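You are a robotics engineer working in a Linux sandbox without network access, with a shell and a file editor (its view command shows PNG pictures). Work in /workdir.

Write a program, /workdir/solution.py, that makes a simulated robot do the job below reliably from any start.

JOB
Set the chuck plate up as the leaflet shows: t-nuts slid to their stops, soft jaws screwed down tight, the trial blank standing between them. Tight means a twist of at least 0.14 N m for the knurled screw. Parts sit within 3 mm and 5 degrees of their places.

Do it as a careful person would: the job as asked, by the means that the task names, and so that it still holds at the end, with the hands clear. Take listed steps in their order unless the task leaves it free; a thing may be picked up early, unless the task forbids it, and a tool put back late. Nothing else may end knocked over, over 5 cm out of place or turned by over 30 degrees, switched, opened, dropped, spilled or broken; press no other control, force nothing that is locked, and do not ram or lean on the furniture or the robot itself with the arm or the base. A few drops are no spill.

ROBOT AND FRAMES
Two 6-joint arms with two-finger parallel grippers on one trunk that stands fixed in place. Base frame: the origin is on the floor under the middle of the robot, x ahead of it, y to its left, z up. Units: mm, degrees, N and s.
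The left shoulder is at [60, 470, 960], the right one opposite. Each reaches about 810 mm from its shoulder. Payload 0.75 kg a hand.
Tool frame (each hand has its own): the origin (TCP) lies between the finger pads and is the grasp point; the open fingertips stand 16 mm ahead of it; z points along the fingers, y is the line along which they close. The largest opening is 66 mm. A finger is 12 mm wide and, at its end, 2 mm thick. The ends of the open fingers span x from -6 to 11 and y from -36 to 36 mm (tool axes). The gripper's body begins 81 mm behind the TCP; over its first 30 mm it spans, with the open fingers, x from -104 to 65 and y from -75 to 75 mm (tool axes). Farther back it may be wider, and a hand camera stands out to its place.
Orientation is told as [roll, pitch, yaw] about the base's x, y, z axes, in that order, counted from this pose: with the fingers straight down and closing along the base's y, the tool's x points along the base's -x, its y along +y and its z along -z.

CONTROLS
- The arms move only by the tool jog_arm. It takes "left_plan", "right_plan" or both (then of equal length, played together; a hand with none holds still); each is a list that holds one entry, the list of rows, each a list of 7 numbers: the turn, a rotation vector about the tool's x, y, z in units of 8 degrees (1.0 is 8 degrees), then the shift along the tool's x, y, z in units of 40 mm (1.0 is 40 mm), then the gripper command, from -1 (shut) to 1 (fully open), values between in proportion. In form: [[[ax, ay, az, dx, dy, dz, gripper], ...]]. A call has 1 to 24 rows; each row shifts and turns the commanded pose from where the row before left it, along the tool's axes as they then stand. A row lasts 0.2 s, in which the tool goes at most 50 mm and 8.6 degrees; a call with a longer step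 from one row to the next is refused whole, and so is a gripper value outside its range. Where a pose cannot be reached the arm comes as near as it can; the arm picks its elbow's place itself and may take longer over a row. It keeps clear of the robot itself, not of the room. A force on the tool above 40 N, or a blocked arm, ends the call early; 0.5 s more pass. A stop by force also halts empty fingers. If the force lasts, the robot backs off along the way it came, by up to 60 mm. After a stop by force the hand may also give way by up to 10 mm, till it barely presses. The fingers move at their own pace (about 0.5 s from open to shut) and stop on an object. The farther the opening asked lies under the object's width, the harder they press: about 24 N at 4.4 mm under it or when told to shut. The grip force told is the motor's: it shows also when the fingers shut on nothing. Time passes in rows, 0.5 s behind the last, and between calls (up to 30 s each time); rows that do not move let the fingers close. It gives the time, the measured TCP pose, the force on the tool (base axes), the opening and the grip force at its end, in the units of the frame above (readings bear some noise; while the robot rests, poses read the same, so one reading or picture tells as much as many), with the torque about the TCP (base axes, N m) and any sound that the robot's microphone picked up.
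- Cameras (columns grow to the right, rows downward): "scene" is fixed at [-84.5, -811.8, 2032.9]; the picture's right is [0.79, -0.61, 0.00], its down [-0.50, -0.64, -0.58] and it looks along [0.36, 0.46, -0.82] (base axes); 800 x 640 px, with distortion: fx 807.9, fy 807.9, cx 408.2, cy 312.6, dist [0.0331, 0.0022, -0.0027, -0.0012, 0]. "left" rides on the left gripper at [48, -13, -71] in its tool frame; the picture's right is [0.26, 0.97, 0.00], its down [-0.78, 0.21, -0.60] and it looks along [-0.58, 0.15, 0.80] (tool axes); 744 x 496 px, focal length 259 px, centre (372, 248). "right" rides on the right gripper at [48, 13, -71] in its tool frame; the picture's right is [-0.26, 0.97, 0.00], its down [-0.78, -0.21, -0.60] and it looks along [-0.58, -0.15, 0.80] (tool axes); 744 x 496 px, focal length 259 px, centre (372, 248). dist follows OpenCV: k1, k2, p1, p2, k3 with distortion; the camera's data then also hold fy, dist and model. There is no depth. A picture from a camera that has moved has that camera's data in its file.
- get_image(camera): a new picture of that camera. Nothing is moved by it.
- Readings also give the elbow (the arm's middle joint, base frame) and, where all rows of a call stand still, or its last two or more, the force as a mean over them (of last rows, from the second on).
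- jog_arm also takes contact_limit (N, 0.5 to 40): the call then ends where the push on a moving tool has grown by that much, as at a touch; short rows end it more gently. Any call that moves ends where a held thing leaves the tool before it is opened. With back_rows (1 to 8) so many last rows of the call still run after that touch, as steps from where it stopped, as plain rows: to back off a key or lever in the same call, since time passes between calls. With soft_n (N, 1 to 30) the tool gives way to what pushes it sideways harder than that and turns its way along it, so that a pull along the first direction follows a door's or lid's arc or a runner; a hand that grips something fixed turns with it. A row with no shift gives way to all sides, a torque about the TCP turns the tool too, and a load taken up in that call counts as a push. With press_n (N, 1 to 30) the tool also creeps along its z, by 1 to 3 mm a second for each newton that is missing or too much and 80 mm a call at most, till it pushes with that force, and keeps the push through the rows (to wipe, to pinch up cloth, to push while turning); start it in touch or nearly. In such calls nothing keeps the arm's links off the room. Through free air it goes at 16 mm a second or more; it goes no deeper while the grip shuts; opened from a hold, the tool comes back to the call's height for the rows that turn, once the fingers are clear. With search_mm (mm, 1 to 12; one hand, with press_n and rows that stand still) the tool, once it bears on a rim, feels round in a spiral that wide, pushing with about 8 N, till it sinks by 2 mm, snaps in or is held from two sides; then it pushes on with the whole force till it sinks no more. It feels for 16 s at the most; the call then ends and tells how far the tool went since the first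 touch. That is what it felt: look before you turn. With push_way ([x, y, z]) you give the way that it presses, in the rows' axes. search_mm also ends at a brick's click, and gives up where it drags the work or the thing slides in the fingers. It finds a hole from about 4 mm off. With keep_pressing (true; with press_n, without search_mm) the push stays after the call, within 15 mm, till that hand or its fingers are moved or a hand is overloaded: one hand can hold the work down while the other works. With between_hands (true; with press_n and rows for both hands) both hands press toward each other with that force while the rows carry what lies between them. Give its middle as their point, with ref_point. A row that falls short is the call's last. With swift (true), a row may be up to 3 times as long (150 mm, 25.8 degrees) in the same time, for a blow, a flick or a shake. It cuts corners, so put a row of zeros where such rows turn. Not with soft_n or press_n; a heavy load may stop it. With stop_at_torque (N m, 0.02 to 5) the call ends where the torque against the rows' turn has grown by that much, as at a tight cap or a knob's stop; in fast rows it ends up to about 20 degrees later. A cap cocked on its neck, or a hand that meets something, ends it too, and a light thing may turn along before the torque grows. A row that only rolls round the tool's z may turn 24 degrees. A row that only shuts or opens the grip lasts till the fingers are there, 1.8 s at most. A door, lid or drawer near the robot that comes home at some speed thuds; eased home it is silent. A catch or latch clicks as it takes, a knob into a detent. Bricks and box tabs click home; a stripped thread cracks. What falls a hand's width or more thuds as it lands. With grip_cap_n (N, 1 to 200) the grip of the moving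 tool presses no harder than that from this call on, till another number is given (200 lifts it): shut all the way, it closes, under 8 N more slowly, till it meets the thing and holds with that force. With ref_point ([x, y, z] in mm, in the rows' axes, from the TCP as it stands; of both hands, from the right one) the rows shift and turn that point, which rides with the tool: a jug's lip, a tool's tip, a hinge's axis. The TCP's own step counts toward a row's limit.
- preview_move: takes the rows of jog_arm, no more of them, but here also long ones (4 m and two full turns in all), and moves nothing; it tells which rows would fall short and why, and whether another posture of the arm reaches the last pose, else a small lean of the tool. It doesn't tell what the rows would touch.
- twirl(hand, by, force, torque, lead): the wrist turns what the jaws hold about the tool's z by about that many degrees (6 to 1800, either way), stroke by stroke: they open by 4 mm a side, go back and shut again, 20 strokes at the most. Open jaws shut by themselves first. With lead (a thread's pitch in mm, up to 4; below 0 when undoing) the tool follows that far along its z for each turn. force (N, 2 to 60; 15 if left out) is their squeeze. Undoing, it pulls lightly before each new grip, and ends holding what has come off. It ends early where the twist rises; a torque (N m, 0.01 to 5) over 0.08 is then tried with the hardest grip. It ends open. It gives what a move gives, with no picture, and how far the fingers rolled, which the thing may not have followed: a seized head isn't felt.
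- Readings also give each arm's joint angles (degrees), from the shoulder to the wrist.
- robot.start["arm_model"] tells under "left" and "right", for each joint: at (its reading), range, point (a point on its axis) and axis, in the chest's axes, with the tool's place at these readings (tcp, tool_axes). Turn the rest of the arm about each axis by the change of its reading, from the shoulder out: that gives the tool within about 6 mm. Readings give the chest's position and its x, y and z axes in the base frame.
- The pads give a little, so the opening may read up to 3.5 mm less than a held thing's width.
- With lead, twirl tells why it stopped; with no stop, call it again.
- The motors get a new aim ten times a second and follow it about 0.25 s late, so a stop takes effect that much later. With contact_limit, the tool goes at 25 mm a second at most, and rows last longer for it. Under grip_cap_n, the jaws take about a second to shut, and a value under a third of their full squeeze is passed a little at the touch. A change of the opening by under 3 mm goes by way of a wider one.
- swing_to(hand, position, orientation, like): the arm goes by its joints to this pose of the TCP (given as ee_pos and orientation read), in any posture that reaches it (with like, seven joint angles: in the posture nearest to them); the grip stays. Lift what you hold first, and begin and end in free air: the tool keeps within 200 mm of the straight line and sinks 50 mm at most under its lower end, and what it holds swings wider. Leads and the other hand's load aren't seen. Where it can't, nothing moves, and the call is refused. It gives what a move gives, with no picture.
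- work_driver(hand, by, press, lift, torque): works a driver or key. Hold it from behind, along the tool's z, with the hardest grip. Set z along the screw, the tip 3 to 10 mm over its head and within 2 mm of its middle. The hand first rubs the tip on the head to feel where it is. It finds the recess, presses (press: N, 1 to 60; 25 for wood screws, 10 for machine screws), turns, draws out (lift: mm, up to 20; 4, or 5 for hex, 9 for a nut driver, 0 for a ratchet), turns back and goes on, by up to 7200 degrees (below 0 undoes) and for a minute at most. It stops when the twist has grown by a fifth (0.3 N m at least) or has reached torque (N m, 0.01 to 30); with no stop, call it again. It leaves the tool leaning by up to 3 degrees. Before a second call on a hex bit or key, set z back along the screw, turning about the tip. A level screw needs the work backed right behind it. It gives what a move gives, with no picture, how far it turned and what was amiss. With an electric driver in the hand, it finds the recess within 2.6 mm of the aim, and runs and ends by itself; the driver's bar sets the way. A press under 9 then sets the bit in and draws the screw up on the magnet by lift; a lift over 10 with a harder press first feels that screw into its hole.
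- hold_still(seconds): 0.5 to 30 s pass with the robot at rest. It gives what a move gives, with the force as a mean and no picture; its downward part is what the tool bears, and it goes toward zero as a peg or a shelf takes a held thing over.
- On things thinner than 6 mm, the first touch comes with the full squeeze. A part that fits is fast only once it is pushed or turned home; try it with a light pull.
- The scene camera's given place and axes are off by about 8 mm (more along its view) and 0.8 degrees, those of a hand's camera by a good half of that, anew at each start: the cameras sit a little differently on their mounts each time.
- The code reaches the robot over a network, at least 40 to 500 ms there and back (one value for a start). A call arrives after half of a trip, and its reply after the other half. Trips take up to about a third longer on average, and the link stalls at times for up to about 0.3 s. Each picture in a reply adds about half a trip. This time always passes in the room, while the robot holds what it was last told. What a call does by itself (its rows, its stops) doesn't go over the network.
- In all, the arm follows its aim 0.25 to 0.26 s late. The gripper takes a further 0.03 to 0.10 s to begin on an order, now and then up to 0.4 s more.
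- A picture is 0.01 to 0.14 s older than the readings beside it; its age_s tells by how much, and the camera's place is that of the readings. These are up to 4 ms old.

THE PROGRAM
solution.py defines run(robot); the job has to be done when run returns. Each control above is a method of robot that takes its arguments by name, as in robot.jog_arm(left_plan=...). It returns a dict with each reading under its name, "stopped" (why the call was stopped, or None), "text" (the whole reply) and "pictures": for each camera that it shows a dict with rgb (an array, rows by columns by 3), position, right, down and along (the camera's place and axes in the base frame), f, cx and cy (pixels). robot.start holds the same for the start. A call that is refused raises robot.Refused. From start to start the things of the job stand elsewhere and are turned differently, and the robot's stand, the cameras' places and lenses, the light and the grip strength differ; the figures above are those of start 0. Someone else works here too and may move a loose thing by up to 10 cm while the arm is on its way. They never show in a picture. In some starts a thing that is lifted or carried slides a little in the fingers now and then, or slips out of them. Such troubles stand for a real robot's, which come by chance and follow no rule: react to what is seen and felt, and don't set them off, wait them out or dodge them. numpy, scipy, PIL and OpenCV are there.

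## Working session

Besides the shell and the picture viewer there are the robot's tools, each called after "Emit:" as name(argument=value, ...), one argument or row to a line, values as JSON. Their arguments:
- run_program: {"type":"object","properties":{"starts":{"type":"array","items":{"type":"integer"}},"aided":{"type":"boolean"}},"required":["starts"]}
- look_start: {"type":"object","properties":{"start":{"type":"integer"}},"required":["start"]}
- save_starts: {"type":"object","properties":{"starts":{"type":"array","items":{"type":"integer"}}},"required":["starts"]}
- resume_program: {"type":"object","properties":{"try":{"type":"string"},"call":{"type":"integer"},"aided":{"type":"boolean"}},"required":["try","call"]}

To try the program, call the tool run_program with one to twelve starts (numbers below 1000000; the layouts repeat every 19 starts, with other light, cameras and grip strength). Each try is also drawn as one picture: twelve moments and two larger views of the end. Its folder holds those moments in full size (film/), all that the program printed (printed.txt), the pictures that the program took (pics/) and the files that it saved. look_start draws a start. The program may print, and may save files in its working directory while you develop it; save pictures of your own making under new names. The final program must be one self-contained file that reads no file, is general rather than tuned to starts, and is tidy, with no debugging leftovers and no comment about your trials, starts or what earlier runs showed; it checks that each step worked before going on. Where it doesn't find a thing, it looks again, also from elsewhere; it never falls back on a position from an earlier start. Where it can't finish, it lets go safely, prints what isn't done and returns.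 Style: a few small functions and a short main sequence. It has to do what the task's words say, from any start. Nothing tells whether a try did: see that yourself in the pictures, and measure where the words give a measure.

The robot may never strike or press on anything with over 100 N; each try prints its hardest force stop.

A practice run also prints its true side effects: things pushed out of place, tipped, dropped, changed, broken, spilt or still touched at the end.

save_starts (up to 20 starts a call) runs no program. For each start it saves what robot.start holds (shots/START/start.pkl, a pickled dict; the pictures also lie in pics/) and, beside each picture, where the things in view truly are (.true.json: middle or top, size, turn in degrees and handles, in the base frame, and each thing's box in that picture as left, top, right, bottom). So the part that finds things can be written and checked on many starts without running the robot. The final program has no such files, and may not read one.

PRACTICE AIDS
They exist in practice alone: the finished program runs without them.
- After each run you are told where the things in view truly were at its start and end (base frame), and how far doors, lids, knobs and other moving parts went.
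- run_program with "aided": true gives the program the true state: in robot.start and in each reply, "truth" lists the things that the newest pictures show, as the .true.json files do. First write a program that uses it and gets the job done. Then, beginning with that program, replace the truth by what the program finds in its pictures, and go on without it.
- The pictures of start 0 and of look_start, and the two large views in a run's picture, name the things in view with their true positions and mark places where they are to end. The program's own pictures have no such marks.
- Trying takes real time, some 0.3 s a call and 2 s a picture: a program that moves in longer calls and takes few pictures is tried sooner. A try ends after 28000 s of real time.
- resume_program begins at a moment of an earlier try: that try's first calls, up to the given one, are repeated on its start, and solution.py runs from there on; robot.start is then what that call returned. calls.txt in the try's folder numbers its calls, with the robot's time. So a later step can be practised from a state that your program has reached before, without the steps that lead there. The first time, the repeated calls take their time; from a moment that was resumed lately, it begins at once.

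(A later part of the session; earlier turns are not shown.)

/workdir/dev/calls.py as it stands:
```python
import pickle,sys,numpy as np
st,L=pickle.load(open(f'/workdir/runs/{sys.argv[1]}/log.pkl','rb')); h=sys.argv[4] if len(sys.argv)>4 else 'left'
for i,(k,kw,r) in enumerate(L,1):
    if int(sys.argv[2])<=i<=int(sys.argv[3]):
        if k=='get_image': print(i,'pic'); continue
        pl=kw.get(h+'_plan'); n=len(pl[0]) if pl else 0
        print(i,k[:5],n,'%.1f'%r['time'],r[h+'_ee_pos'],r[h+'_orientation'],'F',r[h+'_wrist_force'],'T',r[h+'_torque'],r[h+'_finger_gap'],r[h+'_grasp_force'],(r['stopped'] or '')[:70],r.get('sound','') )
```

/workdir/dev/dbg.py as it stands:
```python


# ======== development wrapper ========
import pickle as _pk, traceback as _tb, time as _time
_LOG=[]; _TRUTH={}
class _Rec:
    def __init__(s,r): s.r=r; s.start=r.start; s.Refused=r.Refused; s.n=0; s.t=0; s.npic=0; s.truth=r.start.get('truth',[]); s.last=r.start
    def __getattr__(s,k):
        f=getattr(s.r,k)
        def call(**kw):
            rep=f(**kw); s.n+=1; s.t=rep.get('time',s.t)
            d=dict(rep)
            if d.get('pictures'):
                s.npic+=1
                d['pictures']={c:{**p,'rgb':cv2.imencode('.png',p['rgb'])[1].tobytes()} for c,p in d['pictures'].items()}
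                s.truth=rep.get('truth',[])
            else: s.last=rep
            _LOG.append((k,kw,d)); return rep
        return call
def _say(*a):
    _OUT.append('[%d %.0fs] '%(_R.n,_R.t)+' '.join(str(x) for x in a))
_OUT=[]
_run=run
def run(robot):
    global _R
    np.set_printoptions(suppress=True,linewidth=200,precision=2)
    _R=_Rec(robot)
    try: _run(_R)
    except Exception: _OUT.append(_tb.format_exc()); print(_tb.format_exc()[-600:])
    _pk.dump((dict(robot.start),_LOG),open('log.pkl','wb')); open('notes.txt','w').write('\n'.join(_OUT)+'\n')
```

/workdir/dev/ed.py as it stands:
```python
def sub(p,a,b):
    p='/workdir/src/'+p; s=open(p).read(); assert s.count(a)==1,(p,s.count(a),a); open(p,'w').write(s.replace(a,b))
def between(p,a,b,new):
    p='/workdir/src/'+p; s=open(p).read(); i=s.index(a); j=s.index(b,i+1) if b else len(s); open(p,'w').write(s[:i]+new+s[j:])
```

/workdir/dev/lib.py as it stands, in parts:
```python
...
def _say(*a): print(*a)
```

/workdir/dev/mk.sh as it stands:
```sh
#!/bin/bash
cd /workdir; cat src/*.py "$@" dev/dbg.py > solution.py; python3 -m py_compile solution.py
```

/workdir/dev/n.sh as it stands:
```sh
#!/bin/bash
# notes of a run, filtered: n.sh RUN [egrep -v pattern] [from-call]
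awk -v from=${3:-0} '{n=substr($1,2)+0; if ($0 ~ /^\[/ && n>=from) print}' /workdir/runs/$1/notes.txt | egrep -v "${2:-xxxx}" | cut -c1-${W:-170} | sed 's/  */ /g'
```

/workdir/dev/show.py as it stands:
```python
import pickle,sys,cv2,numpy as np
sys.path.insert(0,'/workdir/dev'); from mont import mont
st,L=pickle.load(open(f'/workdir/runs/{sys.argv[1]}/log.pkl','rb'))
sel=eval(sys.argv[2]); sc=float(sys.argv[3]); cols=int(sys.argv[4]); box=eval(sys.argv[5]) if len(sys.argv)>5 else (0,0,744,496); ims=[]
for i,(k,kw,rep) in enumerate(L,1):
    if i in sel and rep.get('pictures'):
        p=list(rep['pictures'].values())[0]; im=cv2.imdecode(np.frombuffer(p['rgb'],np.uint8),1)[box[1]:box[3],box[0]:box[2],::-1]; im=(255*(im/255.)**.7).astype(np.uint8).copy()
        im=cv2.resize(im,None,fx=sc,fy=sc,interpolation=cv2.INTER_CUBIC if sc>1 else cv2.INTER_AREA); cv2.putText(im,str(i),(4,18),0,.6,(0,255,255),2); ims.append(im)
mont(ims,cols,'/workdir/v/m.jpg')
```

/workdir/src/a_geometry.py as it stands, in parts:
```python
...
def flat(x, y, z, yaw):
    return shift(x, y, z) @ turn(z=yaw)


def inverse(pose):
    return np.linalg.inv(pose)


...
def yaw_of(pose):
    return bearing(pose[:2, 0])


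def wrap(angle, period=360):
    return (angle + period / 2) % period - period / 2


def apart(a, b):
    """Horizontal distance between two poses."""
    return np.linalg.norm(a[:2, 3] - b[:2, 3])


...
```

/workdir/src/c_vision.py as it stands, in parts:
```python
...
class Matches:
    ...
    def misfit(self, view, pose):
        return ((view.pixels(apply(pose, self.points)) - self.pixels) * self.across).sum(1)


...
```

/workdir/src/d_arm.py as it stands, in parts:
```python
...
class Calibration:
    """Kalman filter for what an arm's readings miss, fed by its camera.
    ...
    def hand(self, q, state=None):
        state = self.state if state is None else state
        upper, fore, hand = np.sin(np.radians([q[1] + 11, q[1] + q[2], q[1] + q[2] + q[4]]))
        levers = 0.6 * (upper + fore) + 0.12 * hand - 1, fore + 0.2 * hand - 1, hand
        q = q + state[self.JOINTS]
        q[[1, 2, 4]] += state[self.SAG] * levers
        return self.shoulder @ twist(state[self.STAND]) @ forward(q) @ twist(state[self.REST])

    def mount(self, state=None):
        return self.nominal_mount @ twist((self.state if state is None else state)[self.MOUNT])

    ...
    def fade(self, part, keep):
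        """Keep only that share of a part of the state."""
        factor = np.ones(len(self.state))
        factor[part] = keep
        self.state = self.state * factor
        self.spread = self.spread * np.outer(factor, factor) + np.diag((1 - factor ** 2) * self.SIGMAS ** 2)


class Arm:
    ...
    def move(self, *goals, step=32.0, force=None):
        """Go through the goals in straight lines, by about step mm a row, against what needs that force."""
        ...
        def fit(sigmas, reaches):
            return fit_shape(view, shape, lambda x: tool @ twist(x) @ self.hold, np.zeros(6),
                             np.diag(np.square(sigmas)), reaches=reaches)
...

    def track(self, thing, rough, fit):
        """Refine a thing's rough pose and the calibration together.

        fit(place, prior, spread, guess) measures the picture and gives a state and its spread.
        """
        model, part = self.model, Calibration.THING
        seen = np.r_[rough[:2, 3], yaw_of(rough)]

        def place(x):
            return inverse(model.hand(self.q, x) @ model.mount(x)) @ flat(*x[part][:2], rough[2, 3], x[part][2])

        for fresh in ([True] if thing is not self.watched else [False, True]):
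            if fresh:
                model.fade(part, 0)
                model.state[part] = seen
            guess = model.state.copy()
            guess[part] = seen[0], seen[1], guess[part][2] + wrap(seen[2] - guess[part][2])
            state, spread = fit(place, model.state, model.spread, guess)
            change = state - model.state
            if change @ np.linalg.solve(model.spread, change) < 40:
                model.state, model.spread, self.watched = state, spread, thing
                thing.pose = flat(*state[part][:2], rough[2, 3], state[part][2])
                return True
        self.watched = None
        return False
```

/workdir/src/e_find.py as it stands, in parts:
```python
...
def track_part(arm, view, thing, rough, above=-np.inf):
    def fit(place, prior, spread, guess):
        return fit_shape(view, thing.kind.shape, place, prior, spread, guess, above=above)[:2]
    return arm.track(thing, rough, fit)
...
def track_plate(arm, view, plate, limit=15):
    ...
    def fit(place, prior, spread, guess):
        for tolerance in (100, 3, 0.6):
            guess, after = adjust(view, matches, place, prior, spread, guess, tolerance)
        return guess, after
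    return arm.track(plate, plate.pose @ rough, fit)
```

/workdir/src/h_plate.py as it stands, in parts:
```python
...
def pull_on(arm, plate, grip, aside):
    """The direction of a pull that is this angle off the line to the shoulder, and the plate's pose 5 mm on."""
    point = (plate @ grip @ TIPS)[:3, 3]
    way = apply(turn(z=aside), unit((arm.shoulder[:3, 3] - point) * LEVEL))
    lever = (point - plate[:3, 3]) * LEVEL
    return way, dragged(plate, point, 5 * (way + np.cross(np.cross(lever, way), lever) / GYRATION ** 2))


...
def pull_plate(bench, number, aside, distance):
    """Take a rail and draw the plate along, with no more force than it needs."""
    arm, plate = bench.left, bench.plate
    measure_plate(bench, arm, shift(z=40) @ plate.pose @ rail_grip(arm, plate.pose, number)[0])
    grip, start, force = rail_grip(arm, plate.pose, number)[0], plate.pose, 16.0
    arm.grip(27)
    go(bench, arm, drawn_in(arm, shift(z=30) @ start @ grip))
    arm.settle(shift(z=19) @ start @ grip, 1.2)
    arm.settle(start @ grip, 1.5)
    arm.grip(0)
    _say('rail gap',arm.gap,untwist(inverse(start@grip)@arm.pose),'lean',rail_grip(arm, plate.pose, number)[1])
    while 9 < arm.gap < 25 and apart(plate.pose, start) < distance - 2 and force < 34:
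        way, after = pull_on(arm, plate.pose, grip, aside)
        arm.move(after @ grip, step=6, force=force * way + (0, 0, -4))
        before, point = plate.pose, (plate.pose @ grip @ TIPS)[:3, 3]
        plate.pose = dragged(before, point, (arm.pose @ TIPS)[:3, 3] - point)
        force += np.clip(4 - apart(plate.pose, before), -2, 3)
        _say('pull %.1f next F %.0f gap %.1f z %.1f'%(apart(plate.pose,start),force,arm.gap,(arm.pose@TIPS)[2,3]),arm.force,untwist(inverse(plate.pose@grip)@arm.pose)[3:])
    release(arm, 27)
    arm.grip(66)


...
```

```bash
cd /workdir; W=190 dev/n.sh 017_start0 'hold' 68 | head -30; echo; W=190 dev/n.sh 017_start4 'hold' 52 | head -48; echo;  W=190 dev/n.sh 017_start8 'hold' 52 | head -50
```

```text
[68 123s] spot [400. 272. 740.] 89 53 0
[70 127s] down [ 1.63 -1.46 -0.66]
[73 132s] PLAN [(1, 17, array([481., 52.])), (2, 0, array([427., 119.]))] []
[76 137s] plate [-1.42 0.65 0.1 ] tries 1 from [-40. -40. 0.] [559.95 22.34] -59.8 [([555.0, 20.0], 180.0)]
[82 146s] rail gap 16.4 [ 0.1 0.52 0.83 -0.29 0.04 0.02] lean 15.131173861335258
[83 147s] pull 3.0 next F 17 gap 16.4 z 772.6 [ 27.5 -14.9 -3.6] [-0.49 0.18 -0.31]
[84 149s] pull 5.7 next F 18 gap 16.1 z 773.1 [ 25.8 -13. 0.6] [-0.88 0.15 -0.29]
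[85 150s] pull 8.7 next F 19 gap 16.1 z 773.8 [ 26.5 -13. -0.4] [-0.77 -0.02 -0.21]
[86 152s] pull 12.1 next F 20 gap 15.8 z 774.7 [ 25.9 -13.4 -1.3] [-0.75 0.14 -0.25]
[87 154s] pull 14.8 next F 21 gap 15.5 z 775.2 [ 26.3 -12.4 -1.7] [-1.04 -0.12 -0.15]
[88 155s] pull 18.8 next F 21 gap 15.5 z 775.3 [ 23.1 -10. -1.2] [-0.62 -0.09 -0.17]
[89 157s] pull 21.9 next F 22 gap 15.2 z 775.9 [ 26.5 -12.9 0.4] [-0.79 0.07 -0.18]
[90 158s] pull 24.6 next F 23 gap 15.2 z 776.5 [ 24.9 -12.4 0.9] [-0.87 -0.05 -0.24]
[91 160s] pull 27.1 next F 25 gap 15.2 z 776.9 [ 25.5 -11.6 1. ] [-0.86 -0.07 -0.31]
[92 162s] pull 29.8 next F 26 gap 14.9 z 777.4 [ 26.3 -10.9 2.6] [-0.84 -0.13 -0.26]
[93 163s] pull 33.2 next F 27 gap 14.9 z 777.7 [ 27.3 -11. 2.6] [-0.61 -0.19 -0.23]
[94 165s] pull 35.8 next F 28 gap 14.6 z 778.3 [ 28.5 -11.7 3. ] [-0.89 -0.18 -0.37]
[95 166s] pull 38.0 next F 30 gap 14.6 z 778.6 [ 29.9 -13. 3.5] [-0.97 -0.3 -0.39]
[96 168s] pull 42.4 next F 29 gap 13.9 z 780.5 [23.7 -6.9 6.4] [-0.72 0.04 -0.35]

[53 91s] plate [ 0.92 0.14 -0.12] tries 1 from [-40. -40. 0.] [493.51 -14.42] -59.3 [([492.0, -9.0], -59.0)]
[58 97s] rail gap 14.6 [-0.22 -1.75 1.19 0.09 0.01 0.12] lean 6.973613039323374
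[59 98s] pull 4.2 next F 16 gap 14.8 z 769.5 [ 20.3 -18.3 -0.1] [-0.35 -0.26 0.66]
[60 100s] pull 7.7 next F 16 gap 14.8 z 769.7 [ 21.6 -19.6 -0.2] [-0.69 -0.13 0.34]
[61 101s] pull 12.4 next F 16 gap 14.8 z 769.5 [ 18.1 -15.8 0.1] [-0.42 -0.27 0.45]
[62 102s] pull 17.3 next F 15 gap 14.8 z 769.6 [ 18.6 -16.2 0.3] [-0.14 -0.29 0.4 ]
[63 104s] pull 20.0 next F 16 gap 14.8 z 769.7 [ 23.6 -20.6 -0.3] [-0.7 -0.38 0.42]
[64 105s] pull 23.4 next F 17 gap 14.8 z 769.5 [ 19.6 -17.4 -0.4] [-0.65 -0.47 0.17]
[65 106s] pull 26.0 next F 18 gap 14.8 z 769.6 [ 21.9 -19.8 0.2] [-0.71 -0.45 0.04]
[66 108s] pull 30.7 next F 17 gap 14.8 z 769.7 [ 19.2 -17.4 0.2] [-0.14 -0.5 0.21]
[67 109s] pull 34.7 next F 17 gap 14.8 z 769.7 [ 19.3 -18. -0.2] [-0.48 -0.47 0.03]
[68 111s] pull 39.3 next F 17 gap 14.8 z 769.9 [ 16.9 -14.2 0.5] [-0.2 -0.48 -0.04]
[69 112s] pull 41.6 next F 18 gap 14.8 z 770.0 [ 23.7 -20.2 -0.4] [-0.96 -0.34 -0.21]
[70 113s] pull 45.0 next F 19 gap 14.8 z 770.2 [ 23.5 -20.9 -0.6] [-0.92 -0.46 -0.05]
[71 114s] pull 49.8 next F 18 gap 14.8 z 770.2 [ 21.1 -19.5 -0.1] [-0.46 -0.37 -0.08]
[72 116s] pull 52.7 next F 19 gap 14.8 z 770.4 [ 23.4 -22. -0.6] [-0.42 -0.43 -0.36]
[73 117s] pull 57.3 next F 19 gap 14.8 z 770.4 [ 18.7 -16.8 -0.1] [-0.18 -0.5 -0.67]
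[79 125s] plate [ 56.29 -11.03 -24.05] tries 1 from [-40. 0. 0.] [493.51 -14.48] -59.3 [([454.0, 30.0], -34.0)]
[79 125s] PLAN [(1, 17, array([427., 21.])), (2, 0, array([386., 84.]))] []
[87 134s] plate [-0.02 0.03 0.02] tries 4 from [-80. 0. 0.] [493.52 -14.44] -59.3 [([454.0, 30.0], -34.0)]
[95 144s] rail gap 0.0 [-0.41 0.65 1.48 -0.23 -0.15 0.01] lean 6.982226098962614
[103 153s] plate [ 0.07 -0.08 -0.03] tries 2 from [-80. 0. 0.] [493.48 -14.54] -59.3 [([454.0, 30.0], -34.0)]
[103 153s] PLAN [(1, 17, array([427., 21.])), (2, 0, array([386., 84.]))] []
[111 163s] plate [-0.02 0.03 0.02] tries 4 from [-80. 0. 0.] [493.5 -14.51] -59.3 [([454.0, 30.0], -34.0)]
[117 170s] rail gap 0.0 [ 0.84 -0.38 1.27 0.07 -0.04 -0.08] lean 6.9928324633446595
[125 180s] plate [ 0.32 -0.42 -0.17] tries 2 from [-80. 0. 0.] [493.3 -15. ] -59.5 [([454.0, 30.0], -34.0)]
[125 180s] PLAN [(1, 17, array([427., 20.])), (2, 0, array([386., 84.]))] []
[133 189s] plate [ 0.08 -0.19 -0.05] tries 4 from [-80. 0. 0.] [493.18 -15.16] -59.5 [([454.0, 30.0], -34.0)]
[142 200s] rail gap 0.0 [ 0.02 -0.84 2.44 0.19 0.23 0.16] lean 7.124642316339173
[150 210s] plate [ 0.04 -0.06 -0.02] tries 2 from [-80. 0. 0.] [493.15 -15.22] -59.6 [([454.0, 30.0], -34.0)]
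[150 210s] PLAN [(1, 17, array([426., 20.])), (2, 0, array([386., 83.]))] []
[158 219s] plate [ 2. -6.23 -1.29] tries 4 from [-80. 0. 0.] [488.79 -20.1 ] -60.9 [([454.0, 30.0], -34.0)]
[164 227s] rail gap 0.0 [ 0.28 0.52 0.94 -0.23 -0.01 0.05] lean 7.593536823217959
[172 237s] plate [-0. 0.01 0. ] tries 2 from [-80. 0. 0.] [488.79 -20.1 ] -60.9 [([454.0, 30.0], -34.0)]
[172 237s] PLAN [(1, 17, array([422., 16.])), (2, 0, array([382., 80.]))] []
[180 246s] plate [ 0.32 -0.18 -0.18] tries 4 from [-80. 0. 0.] [488.79 -20.46] -61.0 [([454.0, 30.0], -34.0)]
[188 256s] rail gap 0.0 [ 0.76 -1.06 1.45 0.16 0.16 -0.24] lean 7.723876371105067
[196 266s] plate [-0. 0.01 0. ] tries 2 from [-80. 0. 0.] [488.79 -20.46] -61.0 [([454.0, 30.0], -34.0)]
[196 266s] PLAN [(1, 17, array([422., 15.])), (2, 0, array([382., 79.]))] []
[204 275s] plate [ 0.43 -0.31 -0.22] tries 4 from [-80. 0. 0.] [488.72 -20.99] -61.3 [([454.0, 30.0], -34.0)]
[211 284s] rail gap 0.0 [-0.13 -0.78 1.3 0.13 -0.09 -0.13] lean 7.885715269590069
[219 294s] plate [-0. 0. 0.] tries 2 from [-80. 0. 0.] [488.73 -20.98] -61.3 [([454.0, 30.0], -34.0)]
[219 294s] PLAN [(1, 17, array([422., 15.])), (2, 0, array([382., 79.]))] []
[227 303s] plate [ 0.66 -2.57 -0.29] tries 4 from [-80. 0. 0.] [486.79 -22.8 ] -61.6 [([454.0, 30.0], -34.0)]
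[232 310s] rail gap 0.0 [-0.34 1.05 -0.61 -0.18 0.12 0.1 ] lean 7.9341220791233
[240 320s] plate [-0. 0.01 0. ] tries 2 from [-80. 0. 0.] [486.8 -22.79] -61.6 [([454.0, 30.0], -34.0)]
[240 320s] PLAN [(1, 17, array([421., 13.])), (2, 0, array([381., 77.]))] []
[248 329s] plate [ 0.23 -0.75 -0.11] tries 4 from [-80. 0. 0.] [486.25 -23.36] -61.7 [([454.0, 30.0], -34.0)]

[54 104s] plate [ 1.1 -0.49 -0.19] tries 1 from [-40. -40. 0.] [551.89 66.61] -60.2 [([555.0, 70.0], 180.0)]
[62 115s] rail gap 14.6 [ 0.81 -0.89 0.75 0.29 0.03 -0.03] lean 6.7903327422867745
[63 116s] pull 3.9 next F 16 gap 14.9 z 769.6 [ 25.2 -16.4 0. ] [-0.87 0.12 0.17]
[64 118s] pull 7.9 next F 16 gap 14.9 z 769.5 [ 18.5 -12.1 -0.7] [-0.62 0.03 0.19]
[65 120s] pull 10.3 next F 18 gap 14.9 z 769.7 [ 22.4 -13. 0.5] [-0.99 0.02 -0.05]
[66 121s] pull 13.0 next F 19 gap 14.9 z 769.5 [ 24.3 -15.2 -0.3] [-0.86 0.04 -0.06]
[67 123s] pull 16.5 next F 19 gap 14.9 z 769.5 [ 24.4 -14.8 -0.5] [-0.73 -0.05 0.03]
[68 124s] pull 20.2 next F 20 gap 14.9 z 769.7 [ 23.2 -14.2 -0.4] [-0.6 -0.1 -0.11]
[69 126s] pull 22.8 next F 21 gap 14.6 z 769.4 [ 25.6 -15.7 0.4] [-0.48 -0.29 -0.04]
[70 127s] pull 26.8 next F 21 gap 14.9 z 769.4 [ 25.4 -15.4 0.2] [-0.54 -0.35 0.06]
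[71 129s] pull 31.6 next F 20 gap 14.6 z 769.5 [ 23.6 -14.1 0. ] [ 0. -0.36 0.35]
[72 130s] pull 34.6 next F 21 gap 14.6 z 769.5 [ 25.2 -15.7 0.2] [-0.27 -0.26 0.03]
[73 132s] pull 37.9 next F 22 gap 14.9 z 769.2 [ 23.4 -15.2 0.3] [-0.54 -0.19 -0.05]
[74 133s] pull 42.7 next F 21 gap 14.6 z 769.4 [ 23.9 -14.5 -1. ] [-0.31 -0.25 -0.09]
[75 135s] pull 46.1 next F 22 gap 14.6 z 769.4 [ 23.8 -16.2 0. ] [-0.2 -0.29 -0.27]
[76 136s] pull 49.5 next F 22 gap 14.6 z 769.5 [ 25.3 -17. -0.4] [-0.3 -0.54 -0.31]
[77 138s] pull 53.0 next F 23 gap 14.6 z 769.5 [ 26.2 -16.9 -0.1] [-0.28 -0.59 -0.37]
[78 140s] pull 57.2 next F 22 gap 14.6 z 769.6 [ 24.2 -16. -0.1] [-0.04 -0.34 -0.47]
[79 141s] pull 60.5 next F 23 gap 14.6 z 769.3 [ 25.3 -16.6 0.1] [-0.14 -0.49 -0.55]
[80 142s] pull 64.2 next F 24 gap 14.6 z 769.8 [ 26.5 -17.2 -0.9] [-0.02 -0.36 -0.52]
[81 144s] pull 68.5 next F 23 gap 14.6 z 769.4 [ 23.9 -13.5 0.4] [-0.02 -0.48 -0.74]
[82 145s] pull 71.5 next F 24 gap 14.6 z 769.6 [ 27.3 -17.8 -0.4] [-0.13 -0.72 -0.93]
[83 146s] pull 76.4 next F 23 gap 14.6 z 769.7 [ 25.1 -16.3 1. ] [ 0.01 -0.31 -0.7 ]
[89 154s] plate [ 75.04 -14.53 -34. ] tries 1 from [-40. 40. 0.] [551.89 66.61] -60.2 [([497.0, 112.0], -145.0)]
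[89 154s] PLAN [(1, 0, array([489., 109.])), (2, 0, array([451., 149.]))] []
[99 168s] plate [-0.01 0.02 0. ] tries 5 from [-40. 0. 30.] [551.91 66.63] -60.2 [([497.0, 112.0], -145.0)]
[107 178s] rail gap 0.0 [-0.37 1.26 -2.21 0.08 -0.02 -0.06] lean 6.790314042279199
[117 192s] plate [ 0. -0. -0.] tries 3 from [-80. 0. 30.] [551.91 66.63] -60.2 [([497.0, 112.0], -145.0)]
[117 192s] PLAN [(1, 0, array([489., 109.])), (2, 0, array([451., 149.]))] []
[127 206s] plate [-0. -0. 0.] tries 5 from [-40. 0. 30.] [551.91 66.63] -60.2 [([497.0, 112.0], -145.0)]
[135 217s] rail gap 0.0 [-0.33 -2.06 3.96 0.4 0.18 -0.16] lean 6.790282088227205
[145 231s] plate [ 0. -0. -0.] tries 3 from [-80. 0. 30.] [551.91 66.63] -60.2 [([497.0, 112.0], -145.0)]
[145 231s] PLAN [(1, 0, array([489., 109.])), (2, 0, array([451., 149.]))] []
[155 244s] plate [-0. 0. 0.] tries 5 from [-40. 0. 30.] [551.91 66.63] -60.2 [([497.0, 112.0], -145.0)]
[162 254s] rail gap 0.0 [ 0.68 1.42 -1.79 -0.13 -0.12 0.03] lean 6.790238091830381
[172 268s] plate [ 0. 0. -0.] tries 3 from [-80. 0. 30.] [551.91 66.63] -60.2 [([497.0, 112.0], -145.0)]
[172 268s] PLAN [(1, 0, array([489., 109.])), (2, 0, array([451., 149.]))] []
[182 282s] plate [-0. -0. 0.] tries 5 from [-40. 0. 30.] [551.91 66.63] -60.2 [([497.0, 112.0], -145.0)]
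[190 293s] rail gap 0.0 [ 0.8 -2.11 3.86 0.08 0.06 0.12] lean 6.790254281349719
[200 306s] plate [ 0. -0. -0.] tries 3 from [-80. 0. 30.] [551.91 66.63] -60.2 [([497.0, 112.0], -145.0)]
[200 306s] PLAN [(1, 0, array([489., 109.])), (2, 0, array([451., 149.]))] []
[210 320s] plate [-0. 0. 0.] tries 5 from [-40. 0. 30.] [551.91 66.63] -60.2 [([497.0, 112.0], -145.0)]
[216 329s] rail gap 0.0 [ 0.49 -2.04 3.86 0.08 0.01 -0.29] lean 6.7902241446464116
[226 342s] plate [ 0. 0. -0.] tries 3 from [-80. 0. 30.] [551.91 66.63] -60.2 [([497.0, 112.0], -145.0)]
[226 342s] PLAN [(1, 0, array([489., 109.])), (2, 0, array([451., 149.]))] []
[236 356s] plate [-0. -0. 0.] tries 5 from [-40. 0. 30.] [551.91 66.63] -60.2 [([497.0, 112.0], -145.0)]
[244 367s] rail gap 0.0 [ 0.04 -2.03 3.97 0.19 0.09 -0.17] lean 6.790209847909309
[254 381s] plate [ 0. -0. -0.] tries 3 from [-80. 0. 30.] [551.91 66.63] -60.2 [([497.0, 112.0], -145.0)]
[254 381s] PLAN [(1, 0, array([489., 109.])), (2, 0, array([451., 149.]))] []
[264 395s] plate [-0. -0. 0.] tries 5 from [-40. 0. 30.] [551.91 66.63] -60.2 [([497.0, 112.0], -145.0)]
```

```bash
cd /workdir; W=170 dev/n.sh 017_start22 'hold|found|at grip|gripped' 120 | head -110
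```

```text
[129 220s] gap 17.8
[133 228s] plate [-0.95 0.34 -0.09] tries 1 from [80. 80. 66.] [440.96 154.6 ] -17.7 [([447.0, 160.0], -17.0)]
[138 236s] lined up [-0.08 0.73 -1.09]
[140 239s] feed 0.9 of 2.4 (16.0) F 0.0 [ 0.1 -0.11 0.63] [-2.4 3.1 -0.7]
[141 241s] feed 3.4 of 4.4 (16.0) F 0.0 [ 0.51 -0.56 0.75] [-1.7 2.8 -0.5]
[142 242s] feed 5.9 of 6.9 (16.0) F 0.0 [ 0.74 -0.81 0.76] [-1.8 2. -0.5]
[143 244s] feed 6.3 of 9.4 (16.0) F 0.0 [ 0.71 -0.79 0.78] [ 1.7 -4. 6.9]
[144 245s] feed 6.6 of 9.8 (16.0) F 2.0 [ 0.18 -0.19 0.78] [-1.6 -3.5 5.6]
[145 247s] feed 23.7 of 10.1 (16.0) F 4.0 [ 1.18 -1.3 0.84] [-2. 2. -0.8]
[146 248s] feed 5.7 of 8.0 (26.3) F 0.0 [ 0.07 -0.07 0.03] [ 1.3 -2.3 -2.2]
[147 250s] feed 11.6 of 13.7 (26.3) F 0.0 [ 0.02 -0.02 0.16] [ 1.7 -2.4 -1.2]
[148 252s] feed 17.1 of 19.6 (26.3) F 0.0 [ 0.17 -0.18 0.18] [-3.4 3.5 -1.1]
[149 253s] feed 23.3 of 25.1 (26.3) F 0.0 [-0.16 0.18 -0.07] [ 1.3 -0.4 -1.7]
[150 255s] feed 25.5 of 28.3 (26.3) F 0.0 [ 0.05 -0.06 0.33] [-4.1 2.2 0.6]
[151 256s] nudge 3.5826614084503 [-6.1 0.7 2. ]
[152 258s] nudge -0.0026932258143845633 [-8.6 1.9 1. ]
[152 258s] FIT t-nut 2 True
[156 263s] INSPECT t-nut [-0.85 0.54 -0.01 -0.05 -0.09 0.17] 0.90
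[169 284s] gap 34.8
[176 298s] plate [-0.25 1.24 0.02] tries 1 from [-40. 0. 8.] [441.1 155.86] -17.7 [([447.0, 160.0], -17.0)]
[179 303s] lined up [ 0.12 -0.52 -1.41]
[180 305s] feed 4.2 of 4.9 (16.0) F 0.0 [ 0.57 -0.21 0. ] [-3.8 2. 0.7]
[181 306s] feed 4.3 of 7.7 (16.0) F 0.0 [ 0.63 -0.28 0. ] [-3.2 1. 3.6]
[182 308s] feed 4.3 of 7.8 (16.0) F 2.0 [ 1.17 -0.44 0. ] [-5. 3.6 2. ]
[184 312s] feed 4.3 of 7.7 (16.0) F 0.0 [ 0.15 -1.64 0. ] [-4.1 2.1 2.8]
[185 314s] feed 4.4 of 7.8 (16.0) F 2.0 [ 0.71 -1.64 0. ] [ 0.3 -0.5 7. ]
[187 319s] feed 8.4 of 9.5 (16.0) F 0.0 [ 2.33 -0.2 0. ] [-1.6 0.4 -1. ]
[188 320s] feed 9.2 of 11.9 (16.0) F 0.0 [2.47 0.04 0. ] [ 2.3 -0.7 -1.1]
[189 322s] feed 16.0 of 17.2 (16.0) F 2.0 [ 2.45 -0.22 0. ] [ 2.8 -0.5 4.9]
[190 324s] nudge 0.3191743585400775 [ 8.4 -3.5 -3.8]
[190 324s] FIT soft jaw 0 True
[194 328s] INSPECT soft jaw [ 0.14 0.4 -0.33 -0.08 0.14 0.21] 0.78
[207 352s] STOP the right arm: stopped in row 3 (right hand): the force on the tool passed its limit at 44 N (the readings are from after the stop); the commanded pose is
[216 363s] STOP the right arm: stopped in row 3 (right hand): the force on the tool passed its limit at 45 N (the readings are from after the stop); the commanded pose is
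[225 375s] STOP the right arm: stopped in row 3 (right hand): the force on the tool passed its limit at 45 N (the readings are from after the stop); the commanded pose is
[234 386s] STOP the right arm: stopped in row 3 (right hand): the force on the tool passed its limit at 45 N (the readings are from after the stop); the commanded pose is
[243 398s] STOP the right arm: stopped in row 3 (right hand): the force on the tool passed its limit at 48 N (the readings are from after the stop); the commanded pose is
[252 410s] STOP the right arm: stopped in row 3 (right hand): the force on the tool passed its limit at 45 N (the readings are from after the stop); the commanded pose is
[261 421s] STOP the right arm: stopped in row 3 (right hand): the force on the tool passed its limit at 47 N (the readings are from after the stop); the commanded pose is
[270 433s] STOP the right arm: stopped in row 3 (right hand): the force on the tool passed its limit at 42 N (the readings are from after the stop); the commanded pose is
```

```bash
cd /workdir/dev; W=170 ./n.sh 017_start22 'hold' 194 | head -14; python3 calls.py 017_start22 195 218 right; python3 show.py 017_start22 'range(195,210)' 0.8 3
```

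```text
[194 328s] INSPECT soft jaw [ 0.14 0.4 -0.33 -0.08 0.14 0.21] 0.78
[199 340s] found soft jaw [ 397.8 -215.44 740. ] -143.9 off 57.1 11.1
[201 343s] found soft jaw [ 397.46 -215.79 740. ] -144.0 off 0.5 -0.0
[203 345s] found soft jaw [ 397.6 -215.57 740. ] -144.0 off 0.3 -0.0
[207 352s] STOP the right arm: stopped in row 3 (right hand): the force on the tool passed its limit at 44 N (the readings are from after the stop); the commanded pose is
[211 356s] found soft jaw [ 397.59 -215.6 740. ] -144.0 off 0.0 -0.0
[213 358s] found soft jaw [ 397.71 -215.63 740. ] -144.0 off 0.1 0.0
[216 363s] STOP the right arm: stopped in row 3 (right hand): the force on the tool passed its limit at 45 N (the readings are from after the stop); the commanded pose is
[220 367s] found soft jaw [ 397.7 -215.65 740. ] -144.0 off 0.0 -0.0
[222 370s] found soft jaw [ 397.72 -215.67 740. ] -144.0 off 0.0 -0.0
[225 375s] STOP the right arm: stopped in row 3 (right hand): the force on the tool passed its limit at 45 N (the readings are from after the stop); the commanded pose is
[229 379s] found soft jaw [ 397.72 -215.68 740. ] -144.0 off 0.0 -0.0
[231 381s] found soft jaw [ 397.73 -215.69 740. ] -144.0 off 0.0 -0.0
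[234 386s] STOP the right arm: stopped in row 3 (right hand): the force on the tool passed its limit at 45 N (the readings are from after the stop); the commanded pose is
195 jog_a 0 330.3 [304.1, -415.6, 978.8] [2.4, 0.2, -2.8] F [0.8, -0.4, -0.5] T [-0.03, 0.02, -0.02] 65.9 0.0  
196 jog_a 0 336.0 [304.1, -415.6, 978.8] [2.4, 0.2, -2.8] F [0.6, 0.0, -0.3] T [0.02, 0.03, 0.01] 65.9 0.1  
197 jog_a 0 337.2 [304.1, -415.6, 978.8] [2.4, 0.2, -2.8] F [-0.5, 0.3, 0.1] T [0.04, -0.01, -0.03] 65.9 0.2  
198 jog_a 11 340.2 [401.2, -153.1, 845.0] [2.1, 0.2, 21.8] F [-2.5, -1.5, 0.5] T [0.02, -0.02, -0.04] 65.9 0.1  
199 pic
200 jog_a 4 342.8 [407.0, -208.6, 843.3] [2.1, -0.3, 32.5] F [2.7, 2.5, -1.5] T [-0.03, 0.04, 0.01] 65.9 0.1  
201 pic
202 jog_a 3 345.1 [406.8, -208.6, 799.5] [1.8, -0.5, 32.8] F [-0.3, -0.1, 0.2] T [-0.03, 0.03, 0.02] 65.9 0.0  
203 pic
204 jog_a 2 347.2 [405.2, -209.4, 797.7] [1.8, 0.0, 32.7] F [-0.8, -0.4, 0.4] T [0.09, -0.02, 0.0] 51.0 0.0  
205 jog_a 2 348.4 [407.5, -208.0, 794.8] [2.0, -0.6, 32.4] F [-1.1, -1.1, 0.9] T [-0.04, 0.04, 0.01] 51.0 0.1  
206 jog_a 2 349.7 [406.9, -208.5, 793.7] [2.0, -0.3, 32.4] F [-2.0, -0.9, 1.5] T [0.06, -0.02, 0.02] 51.0 0.0  
207 jog_a 3 351.6 [408.7, -207.2, 790.7] [1.5, -1.2, 30.8] F [-2.0, -1.3, 3.0] T [-0.07, -0.09, -0.03] 51.0 0.0 stopped in row 3 (right hand): the force on the tool passed its limit  
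208 jog_a 2 353.2 [408.7, -207.1, 790.8] [1.4, -1.2, 30.8] F [-0.7, -1.8, -0.1] T [0.02, -0.04, 0.01] 65.9 0.0  
209 swing 0 354.3 [409.0, -206.9, 790.7] [1.4, -1.3, 30.9] F [0.4, -0.4, 4.1] T [-0.12, -0.07, 0.05] 65.9 0.1  
210 jog_a 3 355.8 [406.2, -209.7, 843.6] [1.7, -0.3, 32.8] F [0.3, 1.2, -2.4] T [0.02, -0.07, 0.04] 65.9 0.1  
211 pic
212 jog_a 3 358.0 [404.8, -211.0, 797.1] [1.7, 0.4, 32.8] F [-1.4, -1.2, 0.9] T [-0.01, 0.05, -0.03] 65.9 0.1  
213 pic
214 jog_a 2 360.3 [405.3, -210.9, 796.9] [1.6, 0.2, 32.8] F [0.1, 0.0, 1.3] T [-0.01, 0.05, -0.01] 51.0 0.1  
215 jog_a 2 361.6 [406.9, -210.0, 793.3] [1.6, -0.1, 32.4] F [-2.3, -1.5, 0.6] T [-0.05, 0.07, 0.0] 51.0 0.1  
216 jog_a 3 363.2 [410.0, -208.0, 790.5] [1.5, -1.0, 30.5] F [-1.6, 0.0, 3.4] T [-0.08, -0.06, -0.04] 51.0 0.1 stopped in row 3 (right hand): the force on the tool passed its limit  
217 jog_a 2 364.8 [410.0, -207.9, 790.6] [1.5, -1.0, 30.6] F [-1.1, -0.3, 0.8] T [0.03, 0.02, -0.01] 65.9 0.0  
218 swing 0 365.9 [410.0, -208.0, 790.4] [1.5, -1.0, 30.6] F [0.5, 0.0, 4.8] T [-0.13, -0.04, 0.01] 65.9 0.6  
```

View /workdir/v/m.jpg

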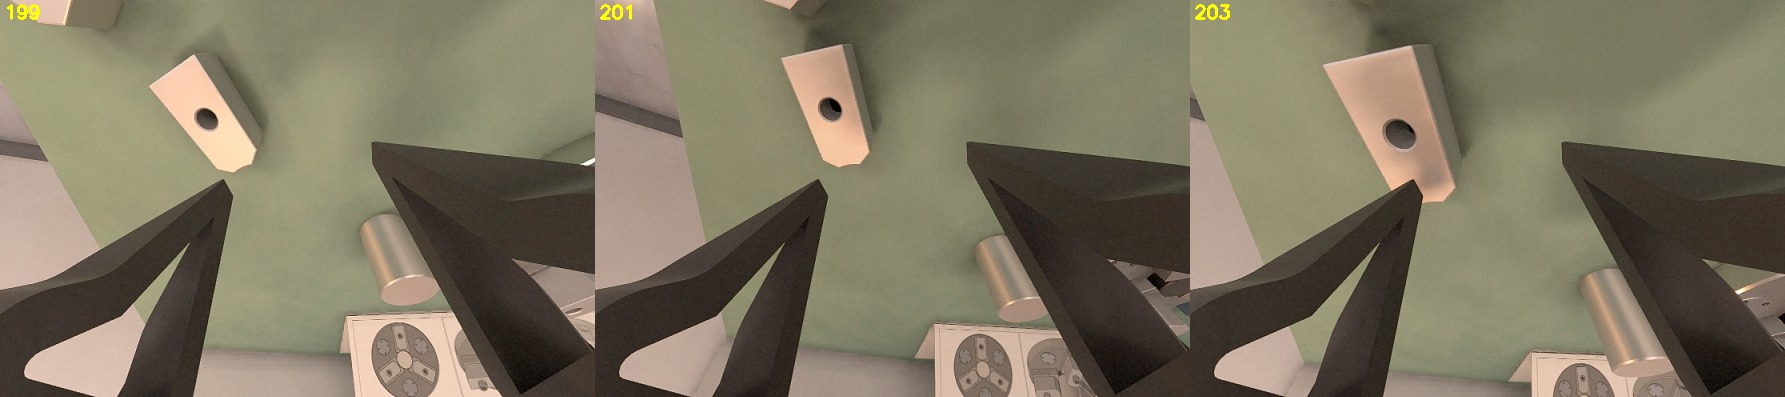

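```bash
cd /workdir/dev; python3 - <<'E'
import pickle
st,L=pickle.load(open('/workdir/runs/017_start22/log.pkl','rb'))
for i,(k,kw,r) in enumerate(L,1):
    if k=='get_image' and 180<i<215: print(i,[(t['centre'],t['yaw']) for t in r['truth'] if t['name']=='soft jaw'])
E
```

```text
194 [([505.0, 143.0, 799.0], -17.0), ([401.0, -152.0, 757.0], -154.0), ([337.0, -276.0, 757.0], 145.0)]
199 [([505.0, 143.0, 799.0], -17.0), ([410.0, -232.0, 757.0], -147.0), ([337.0, -276.0, 757.0], 145.0)]
201 [([505.0, 143.0, 799.0], -17.0), ([411.0, -247.0, 757.0], -149.0), ([337.0, -276.0, 757.0], 145.0)]
203 [([505.0, 143.0, 799.0], -17.0), ([411.0, -247.0, 757.0], -149.0), ([337.0, -276.0, 757.0], 145.0)]
211 [([505.0, 143.0, 799.0], -17.0), ([411.0, -247.0, 757.0], -149.0), ([337.0, -276.0, 757.0], 145.0)]
213 [([505.0, 143.0, 799.0], -17.0), ([411.0, -247.0, 757.0], -149.0), ([337.0, -276.0, 757.0], 145.0)]
```

```bash
cd /workdir/dev && python3 - <<'E'
from ed import *
between('d_arm.py','    def track(self',None,'''    def track(self, thing, rough, fit):
        """Refine a thing's rough pose and, if it has not moved since the last look, the calibration.

        fit(place, prior, spread, guess) measures the picture and gives a state, its spread and a score.
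        """
        model, part = self.model, Calibration.THING
        seen = np.r_[rough[:2, 3], yaw_of(rough)]
        prior, spread, guess = model.state.copy(), model.spread, model.state.copy()
        guess[part] = seen[0], seen[1], prior[part][2] + wrap(seen[2] - prior[part][2])

        def place(x):
            return inverse(model.hand(self.q, x) @ model.mount(x)) @ flat(*x[part][:2], rough[2, 3], x[part][2])

        model.fade(part, 0)
        model.state, model.spread, score = fit(place, guess, model.spread, guess)
        if thing is self.watched:
            state, after, tied_score = fit(place, prior, spread, guess)
            _say('track %.2f %.2f %.1f'%(score,tied_score,(state - prior) @ np.linalg.solve(spread, state - prior)))
            if tied_score > score - 0.1 and (state - prior) @ np.linalg.solve(spread, state - prior) < 30:
                model.state, model.spread = state, after
        self.watched = thing
        thing.pose = flat(*model.state[part][:2], rough[2, 3], model.state[part][2])
        return score


''')
sub('e_find.py','guess, above=above)[:2]','guess, above=above)')
sub('e_find.py','''        return guess, after
    return arm.track(plate, plate.pose @ rough, fit)''','''        return guess, after, np.mean(abs(matches.misfit(view, place(guess))) < 1)
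    return arm.track(plate, plate.pose @ rough, fit) > 0.6''')
sub('h_plate.py','''    while 9 < arm.gap < 25 and apart(plate.pose, start) < distance - 2 and force < 34:
        way, after = pull_on(arm, plate.pose, grip, aside)
        arm.move(after @ grip, step=6, force=force * way + (0, 0, -4))''','''    arm.watched, crept = None, 0.0
    while 9 < arm.gap < 25 and apart(plate.pose, start) < distance - 2 and force < 30 and crept < 4.5:
        way, after = pull_on(arm, plate.pose, grip, aside)
        arm.move(after @ grip, step=6, force=force * way + (0, 0, -4 - 1.5 * max(crept, 0)))
        crept = (arm.pose - start @ grip)[2, 3]''')
E
./mk.sh
```

```text
(no output)
```

Emit:
run_program(
  starts=[0,4,8,22],
  aided=true,
)

```text
start 0: the program ran to its end; ended at 577 s after 389 calls; force stops 0; side effects: none; picture: runs/018_start0/film.png
truly, at the start (base frame, mm): bare chuck plate middle [555.0, 20.0, 761.0], turned 180.0 degrees; t-nut middle [430.0, 416.0, 754.0], turned -29.0 degrees; soft jaw middle [491.0, -179.0, 757.0], turned 159.0 degrees; t-nut middle [429.0, 338.0, 754.0], turned -36.0 degrees; soft jaw middle [576.0, -259.0, 757.0], turned -142.0 degrees; t-nut middle [420.0, 166.0, 754.0], turned -92.0 degrees; soft jaw middle [475.0, -273.0, 757.0], turned -161.0 degrees; trial blank middle [586.0, -147.0, 777.0], turned 58.0 degrees; knurled screw middle [563.0, 333.0, 765.0], turned -124.0 degrees; knurled screw middle [535.0, 291.0, 765.0], turned -124.0 degrees; knurled screw middle [508.0, 249.0, 765.0], turned -124.0 degrees; screw holder middle [535.0, 291.0, 751.0], turned -124.0 degrees
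truly, at the end (base frame, mm): bare chuck plate middle [421.0, 111.0, 761.0], turned -137.0 degrees; soft jaw middle [491.0, -179.0, 757.0], turned 159.0 degrees; t-nut middle [429.0, 338.0, 754.0], turned -36.0 degrees; soft jaw middle [576.0, -259.0, 757.0], turned -142.0 degrees; t-nut middle [394.0, 271.0, 754.0], turned -93.0 degrees; soft jaw middle [475.0, -273.0, 757.0], turned -161.0 degrees; trial blank middle [586.0, -147.0, 777.0], turned 58.0 degrees; knurled screw middle [563.0, 333.0, 765.0], turned -124.0 degrees; knurled screw middle [535.0, 291.0, 765.0], turned -124.0 degrees; knurled screw middle [508.0, 249.0, 765.0], turned -124.0 degrees; screw holder middle [535.0, 291.0, 751.0], turned -124.0 degrees; green sensor lead middle [483.0, 655.0, 743.0]; green plug middle [621.0, 631.0, 746.0], turned -90.0 degrees
Traceback (most recent call last):
  File "solution.py", line 1554, in run
    try: _run(_R)
         ~~~~^^^^
  File "solution.py", line 1521, in run
    bring_plate_near(bench)
    ~~~~~~~~~~~~~~~~^^^^^^^
  File "solution.py", line 1303, in bring_plate_near
    raise Trouble("the plate could not be brought within reach")
<run_path>.Trouble: the plate could not be brought within reach

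start 4: the program ran to its end; ended at 693 s after 502 calls; force stops 0; side effects: cj jaw1 is still touched; picture: runs/018_start4/film.png
truly, at the start (base frame, mm): bare chuck plate middle [492.0, -9.0, 761.0], turned -59.0 degrees; t-nut middle [422.0, 395.0, 754.0], turned 28.0 degrees; soft jaw middle [496.0, -245.0, 757.0], turned 13.0 degrees; t-nut middle [429.0, 322.0, 754.0], turned -5.0 degrees; soft jaw middle [333.0, -244.0, 757.0], turned -178.0 degrees; t-nut middle [357.0, 239.0, 754.0], turned -84.0 degrees; soft jaw middle [342.0, -312.0, 757.0], turned -168.0 degrees; trial blank middle [604.0, -257.0, 777.0], turned -19.0 degrees; knurled screw middle [596.0, 281.0, 765.0], turned -117.0 degrees; knurled screw middle [574.0, 237.0, 765.0], turned -117.0 degrees; knurled screw middle [551.0, 192.0, 765.0], turned -117.0 degrees; screw holder middle [574.0, 237.0, 751.0], turned -117.0 degrees
truly, at the end (base frame, mm): bare chuck plate middle [414.0, 101.0, 761.0], turned -73.0 degrees; soft jaw middle [356.0, 115.0, 799.0], turned 166.0 degrees; soft jaw middle [440.0, 14.0, 799.0], turned -71.0 degrees; soft jaw middle [455.0, 145.0, 799.0], turned 47.0 degrees; trial blank middle [604.0, -257.0, 777.0], turned -19.0 degrees; knurled screw middle [596.0, 281.0, 765.0], turned -117.0 degrees; knurled screw middle [574.0, 237.0, 765.0], turned -117.0 degrees; knurled screw middle [442.0, 10.0, 811.0], turned -60.0 degrees; screw holder middle [574.0, 237.0, 751.0], turned -117.0 degrees; leaflet middle [799.0, 1.0, 873.0], turned -79.0 degrees
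~^^^^
  File "solution.py", line 1524, in run
    fit(bench, kind, number)
    ~~~^^^^^^^^^^^^^^^^^^^^^
  File "solution.py", line 1511, in fit
    _say('TIGHT',tighten(bench, number))
                 ~~~~~~~^^^^^^^^^^^^^^^
  File "solution.py", line 1461, in tighten
    if run_in(bench, number):
       ~~~~~~^^^^^^^^^^^^^^^
  File "solution.py", line 1433, in run_in
    grip_head(bench, number, -155)
    ~~~~~~~~~^^^^^^^^^^^^^^^^^^^^^
  File "solution.py", line 1427, in grip_head
    raise Trouble("the fingers missed the screw's head")
<run_path>.Trouble: the fingers missed the screw's head

start 8: the program ran to its end; ended at 683 s after 439 calls; force stops 0; side effects: cj screw1 is still touched; picture: runs/018_start8/film.png
truly, at the start (base frame, mm): bare chuck plate middle [555.0, 70.0, 761.0], turned 180.0 degrees; t-nut middle [400.0, 438.0, 754.0], turned -2.0 degrees; soft jaw middle [414.0, -99.0, 757.0], turned -156.0 degrees; t-nut middle [414.0, 348.0, 754.0], turned 2.0 degrees; soft jaw middle [569.0, -268.0, 757.0], turned -159.0 degrees; t-nut middle [521.0, 336.0, 754.0], turned -52.0 degrees; soft jaw middle [396.0, -207.0, 757.0], turned 174.0 degrees; trial blank middle [583.0, -96.0, 777.0], turned 6.0 degrees; knurled screw middle [651.0, 359.0, 765.0], turned -119.0 degrees; knurled screw middle [627.0, 315.0, 765.0], turned -119.0 degrees; knurled screw middle [602.0, 272.0, 765.0], turned -119.0 degrees; screw holder middle [627.0, 315.0, 751.0], turned -119.0 degrees
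truly, at the end (base frame, mm): bare chuck plate middle [454.0, 154.0, 761.0], turned -173.0 degrees; soft jaw middle [501.0, 91.0, 799.0], turned -54.0 degrees; soft jaw middle [395.0, 148.0, 799.0], turned -173.0 degrees; t-nut middle [504.0, 87.0, 780.0], turned -54.0 degrees; soft jaw middle [479.0, 209.0, 799.0], turned 67.0 degrees; trial blank middle [583.0, -96.0, 777.0], turned 6.0 degrees; knurled screw middle [651.0, 359.0, 765.0], turned -119.0 degrees; knurled screw middle [504.0, 86.0, 814.0], turned 92.0 degrees; knurled screw middle [602.0, 272.0, 765.0], turned -119.0 degrees; screw holder middle [627.0, 315.0, 751.0], turned -119.0 degrees; leaflet middle [829.0, -28.0, 873.0], turned -92.0 degrees
~^^^^
  File "solution.py", line 1524, in run
    fit(bench, kind, number)
    ~~~^^^^^^^^^^^^^^^^^^^^^
  File "solution.py", line 1511, in fit
    _say('TIGHT',tighten(bench, number))
                 ~~~~~~~^^^^^^^^^^^^^^^
  File "solution.py", line 1461, in tighten
    if run_in(bench, number):
       ~~~~~~^^^^^^^^^^^^^^^
  File "solution.py", line 1433, in run_in
    grip_head(bench, number, -155)
    ~~~~~~~~~^^^^^^^^^^^^^^^^^^^^^
  File "solution.py", line 1427, in grip_head
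    raise Trouble("the fingers missed the screw's head")
<run_path>.Trouble: the fingers missed the screw's head

start 22: the program ran to its end; ended at 1116 s after 662 calls; force stops 0; side effects: none; picture: runs/018_start22/film.png
truly, at the start (base frame, mm): bare chuck plate middle [447.0, 160.0, 761.0], turned -17.0 degrees; t-nut middle [341.0, 447.0, 754.0], turned -48.0 degrees; soft jaw middle [395.0, -26.0, 757.0], turned 157.0 degrees; t-nut middle [346.0, 385.0, 754.0], turned -30.0 degrees; soft jaw middle [401.0, -152.0, 757.0], turned -154.0 degrees; t-nut middle [406.0, 391.0, 754.0], turned -9.0 degrees; soft jaw middle [337.0, -276.0, 757.0], turned 145.0 degrees; trial blank middle [506.0, -34.0, 777.0], turned 77.0 degrees; knurled screw middle [491.0, 450.0, 765.0], turned -90.0 degrees; knurled screw middle [491.0, 400.0, 765.0], turned -90.0 degrees; knurled screw middle [492.0, 350.0, 765.0], turned -90.0 degrees; screw holder middle [491.0, 400.0, 751.0], turned -90.0 degrees; leaflet middle [753.0, 219.0, 873.0], turned -76.0 degrees
truly, at the end (base frame, mm): bare chuck plate middle [447.0, 160.0, 761.0], turned -17.0 degrees; soft jaw middle [505.0, 142.0, 799.0], turned -16.0 degrees; soft jaw middle [433.0, 219.0, 799.0], turned 103.0 degrees; soft jaw middle [403.0, 119.0, 799.0], turned -136.0 degrees; trial blank middle [446.0, 160.0, 819.0], turned 59.0 degrees; knurled screw middle [399.0, 115.0, 807.0], turned -142.0 degrees; knurled screw middle [510.0, 141.0, 807.0], turned -120.0 degrees; screw holder middle [491.0, 400.0, 751.0], turned -90.0 degrees
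```

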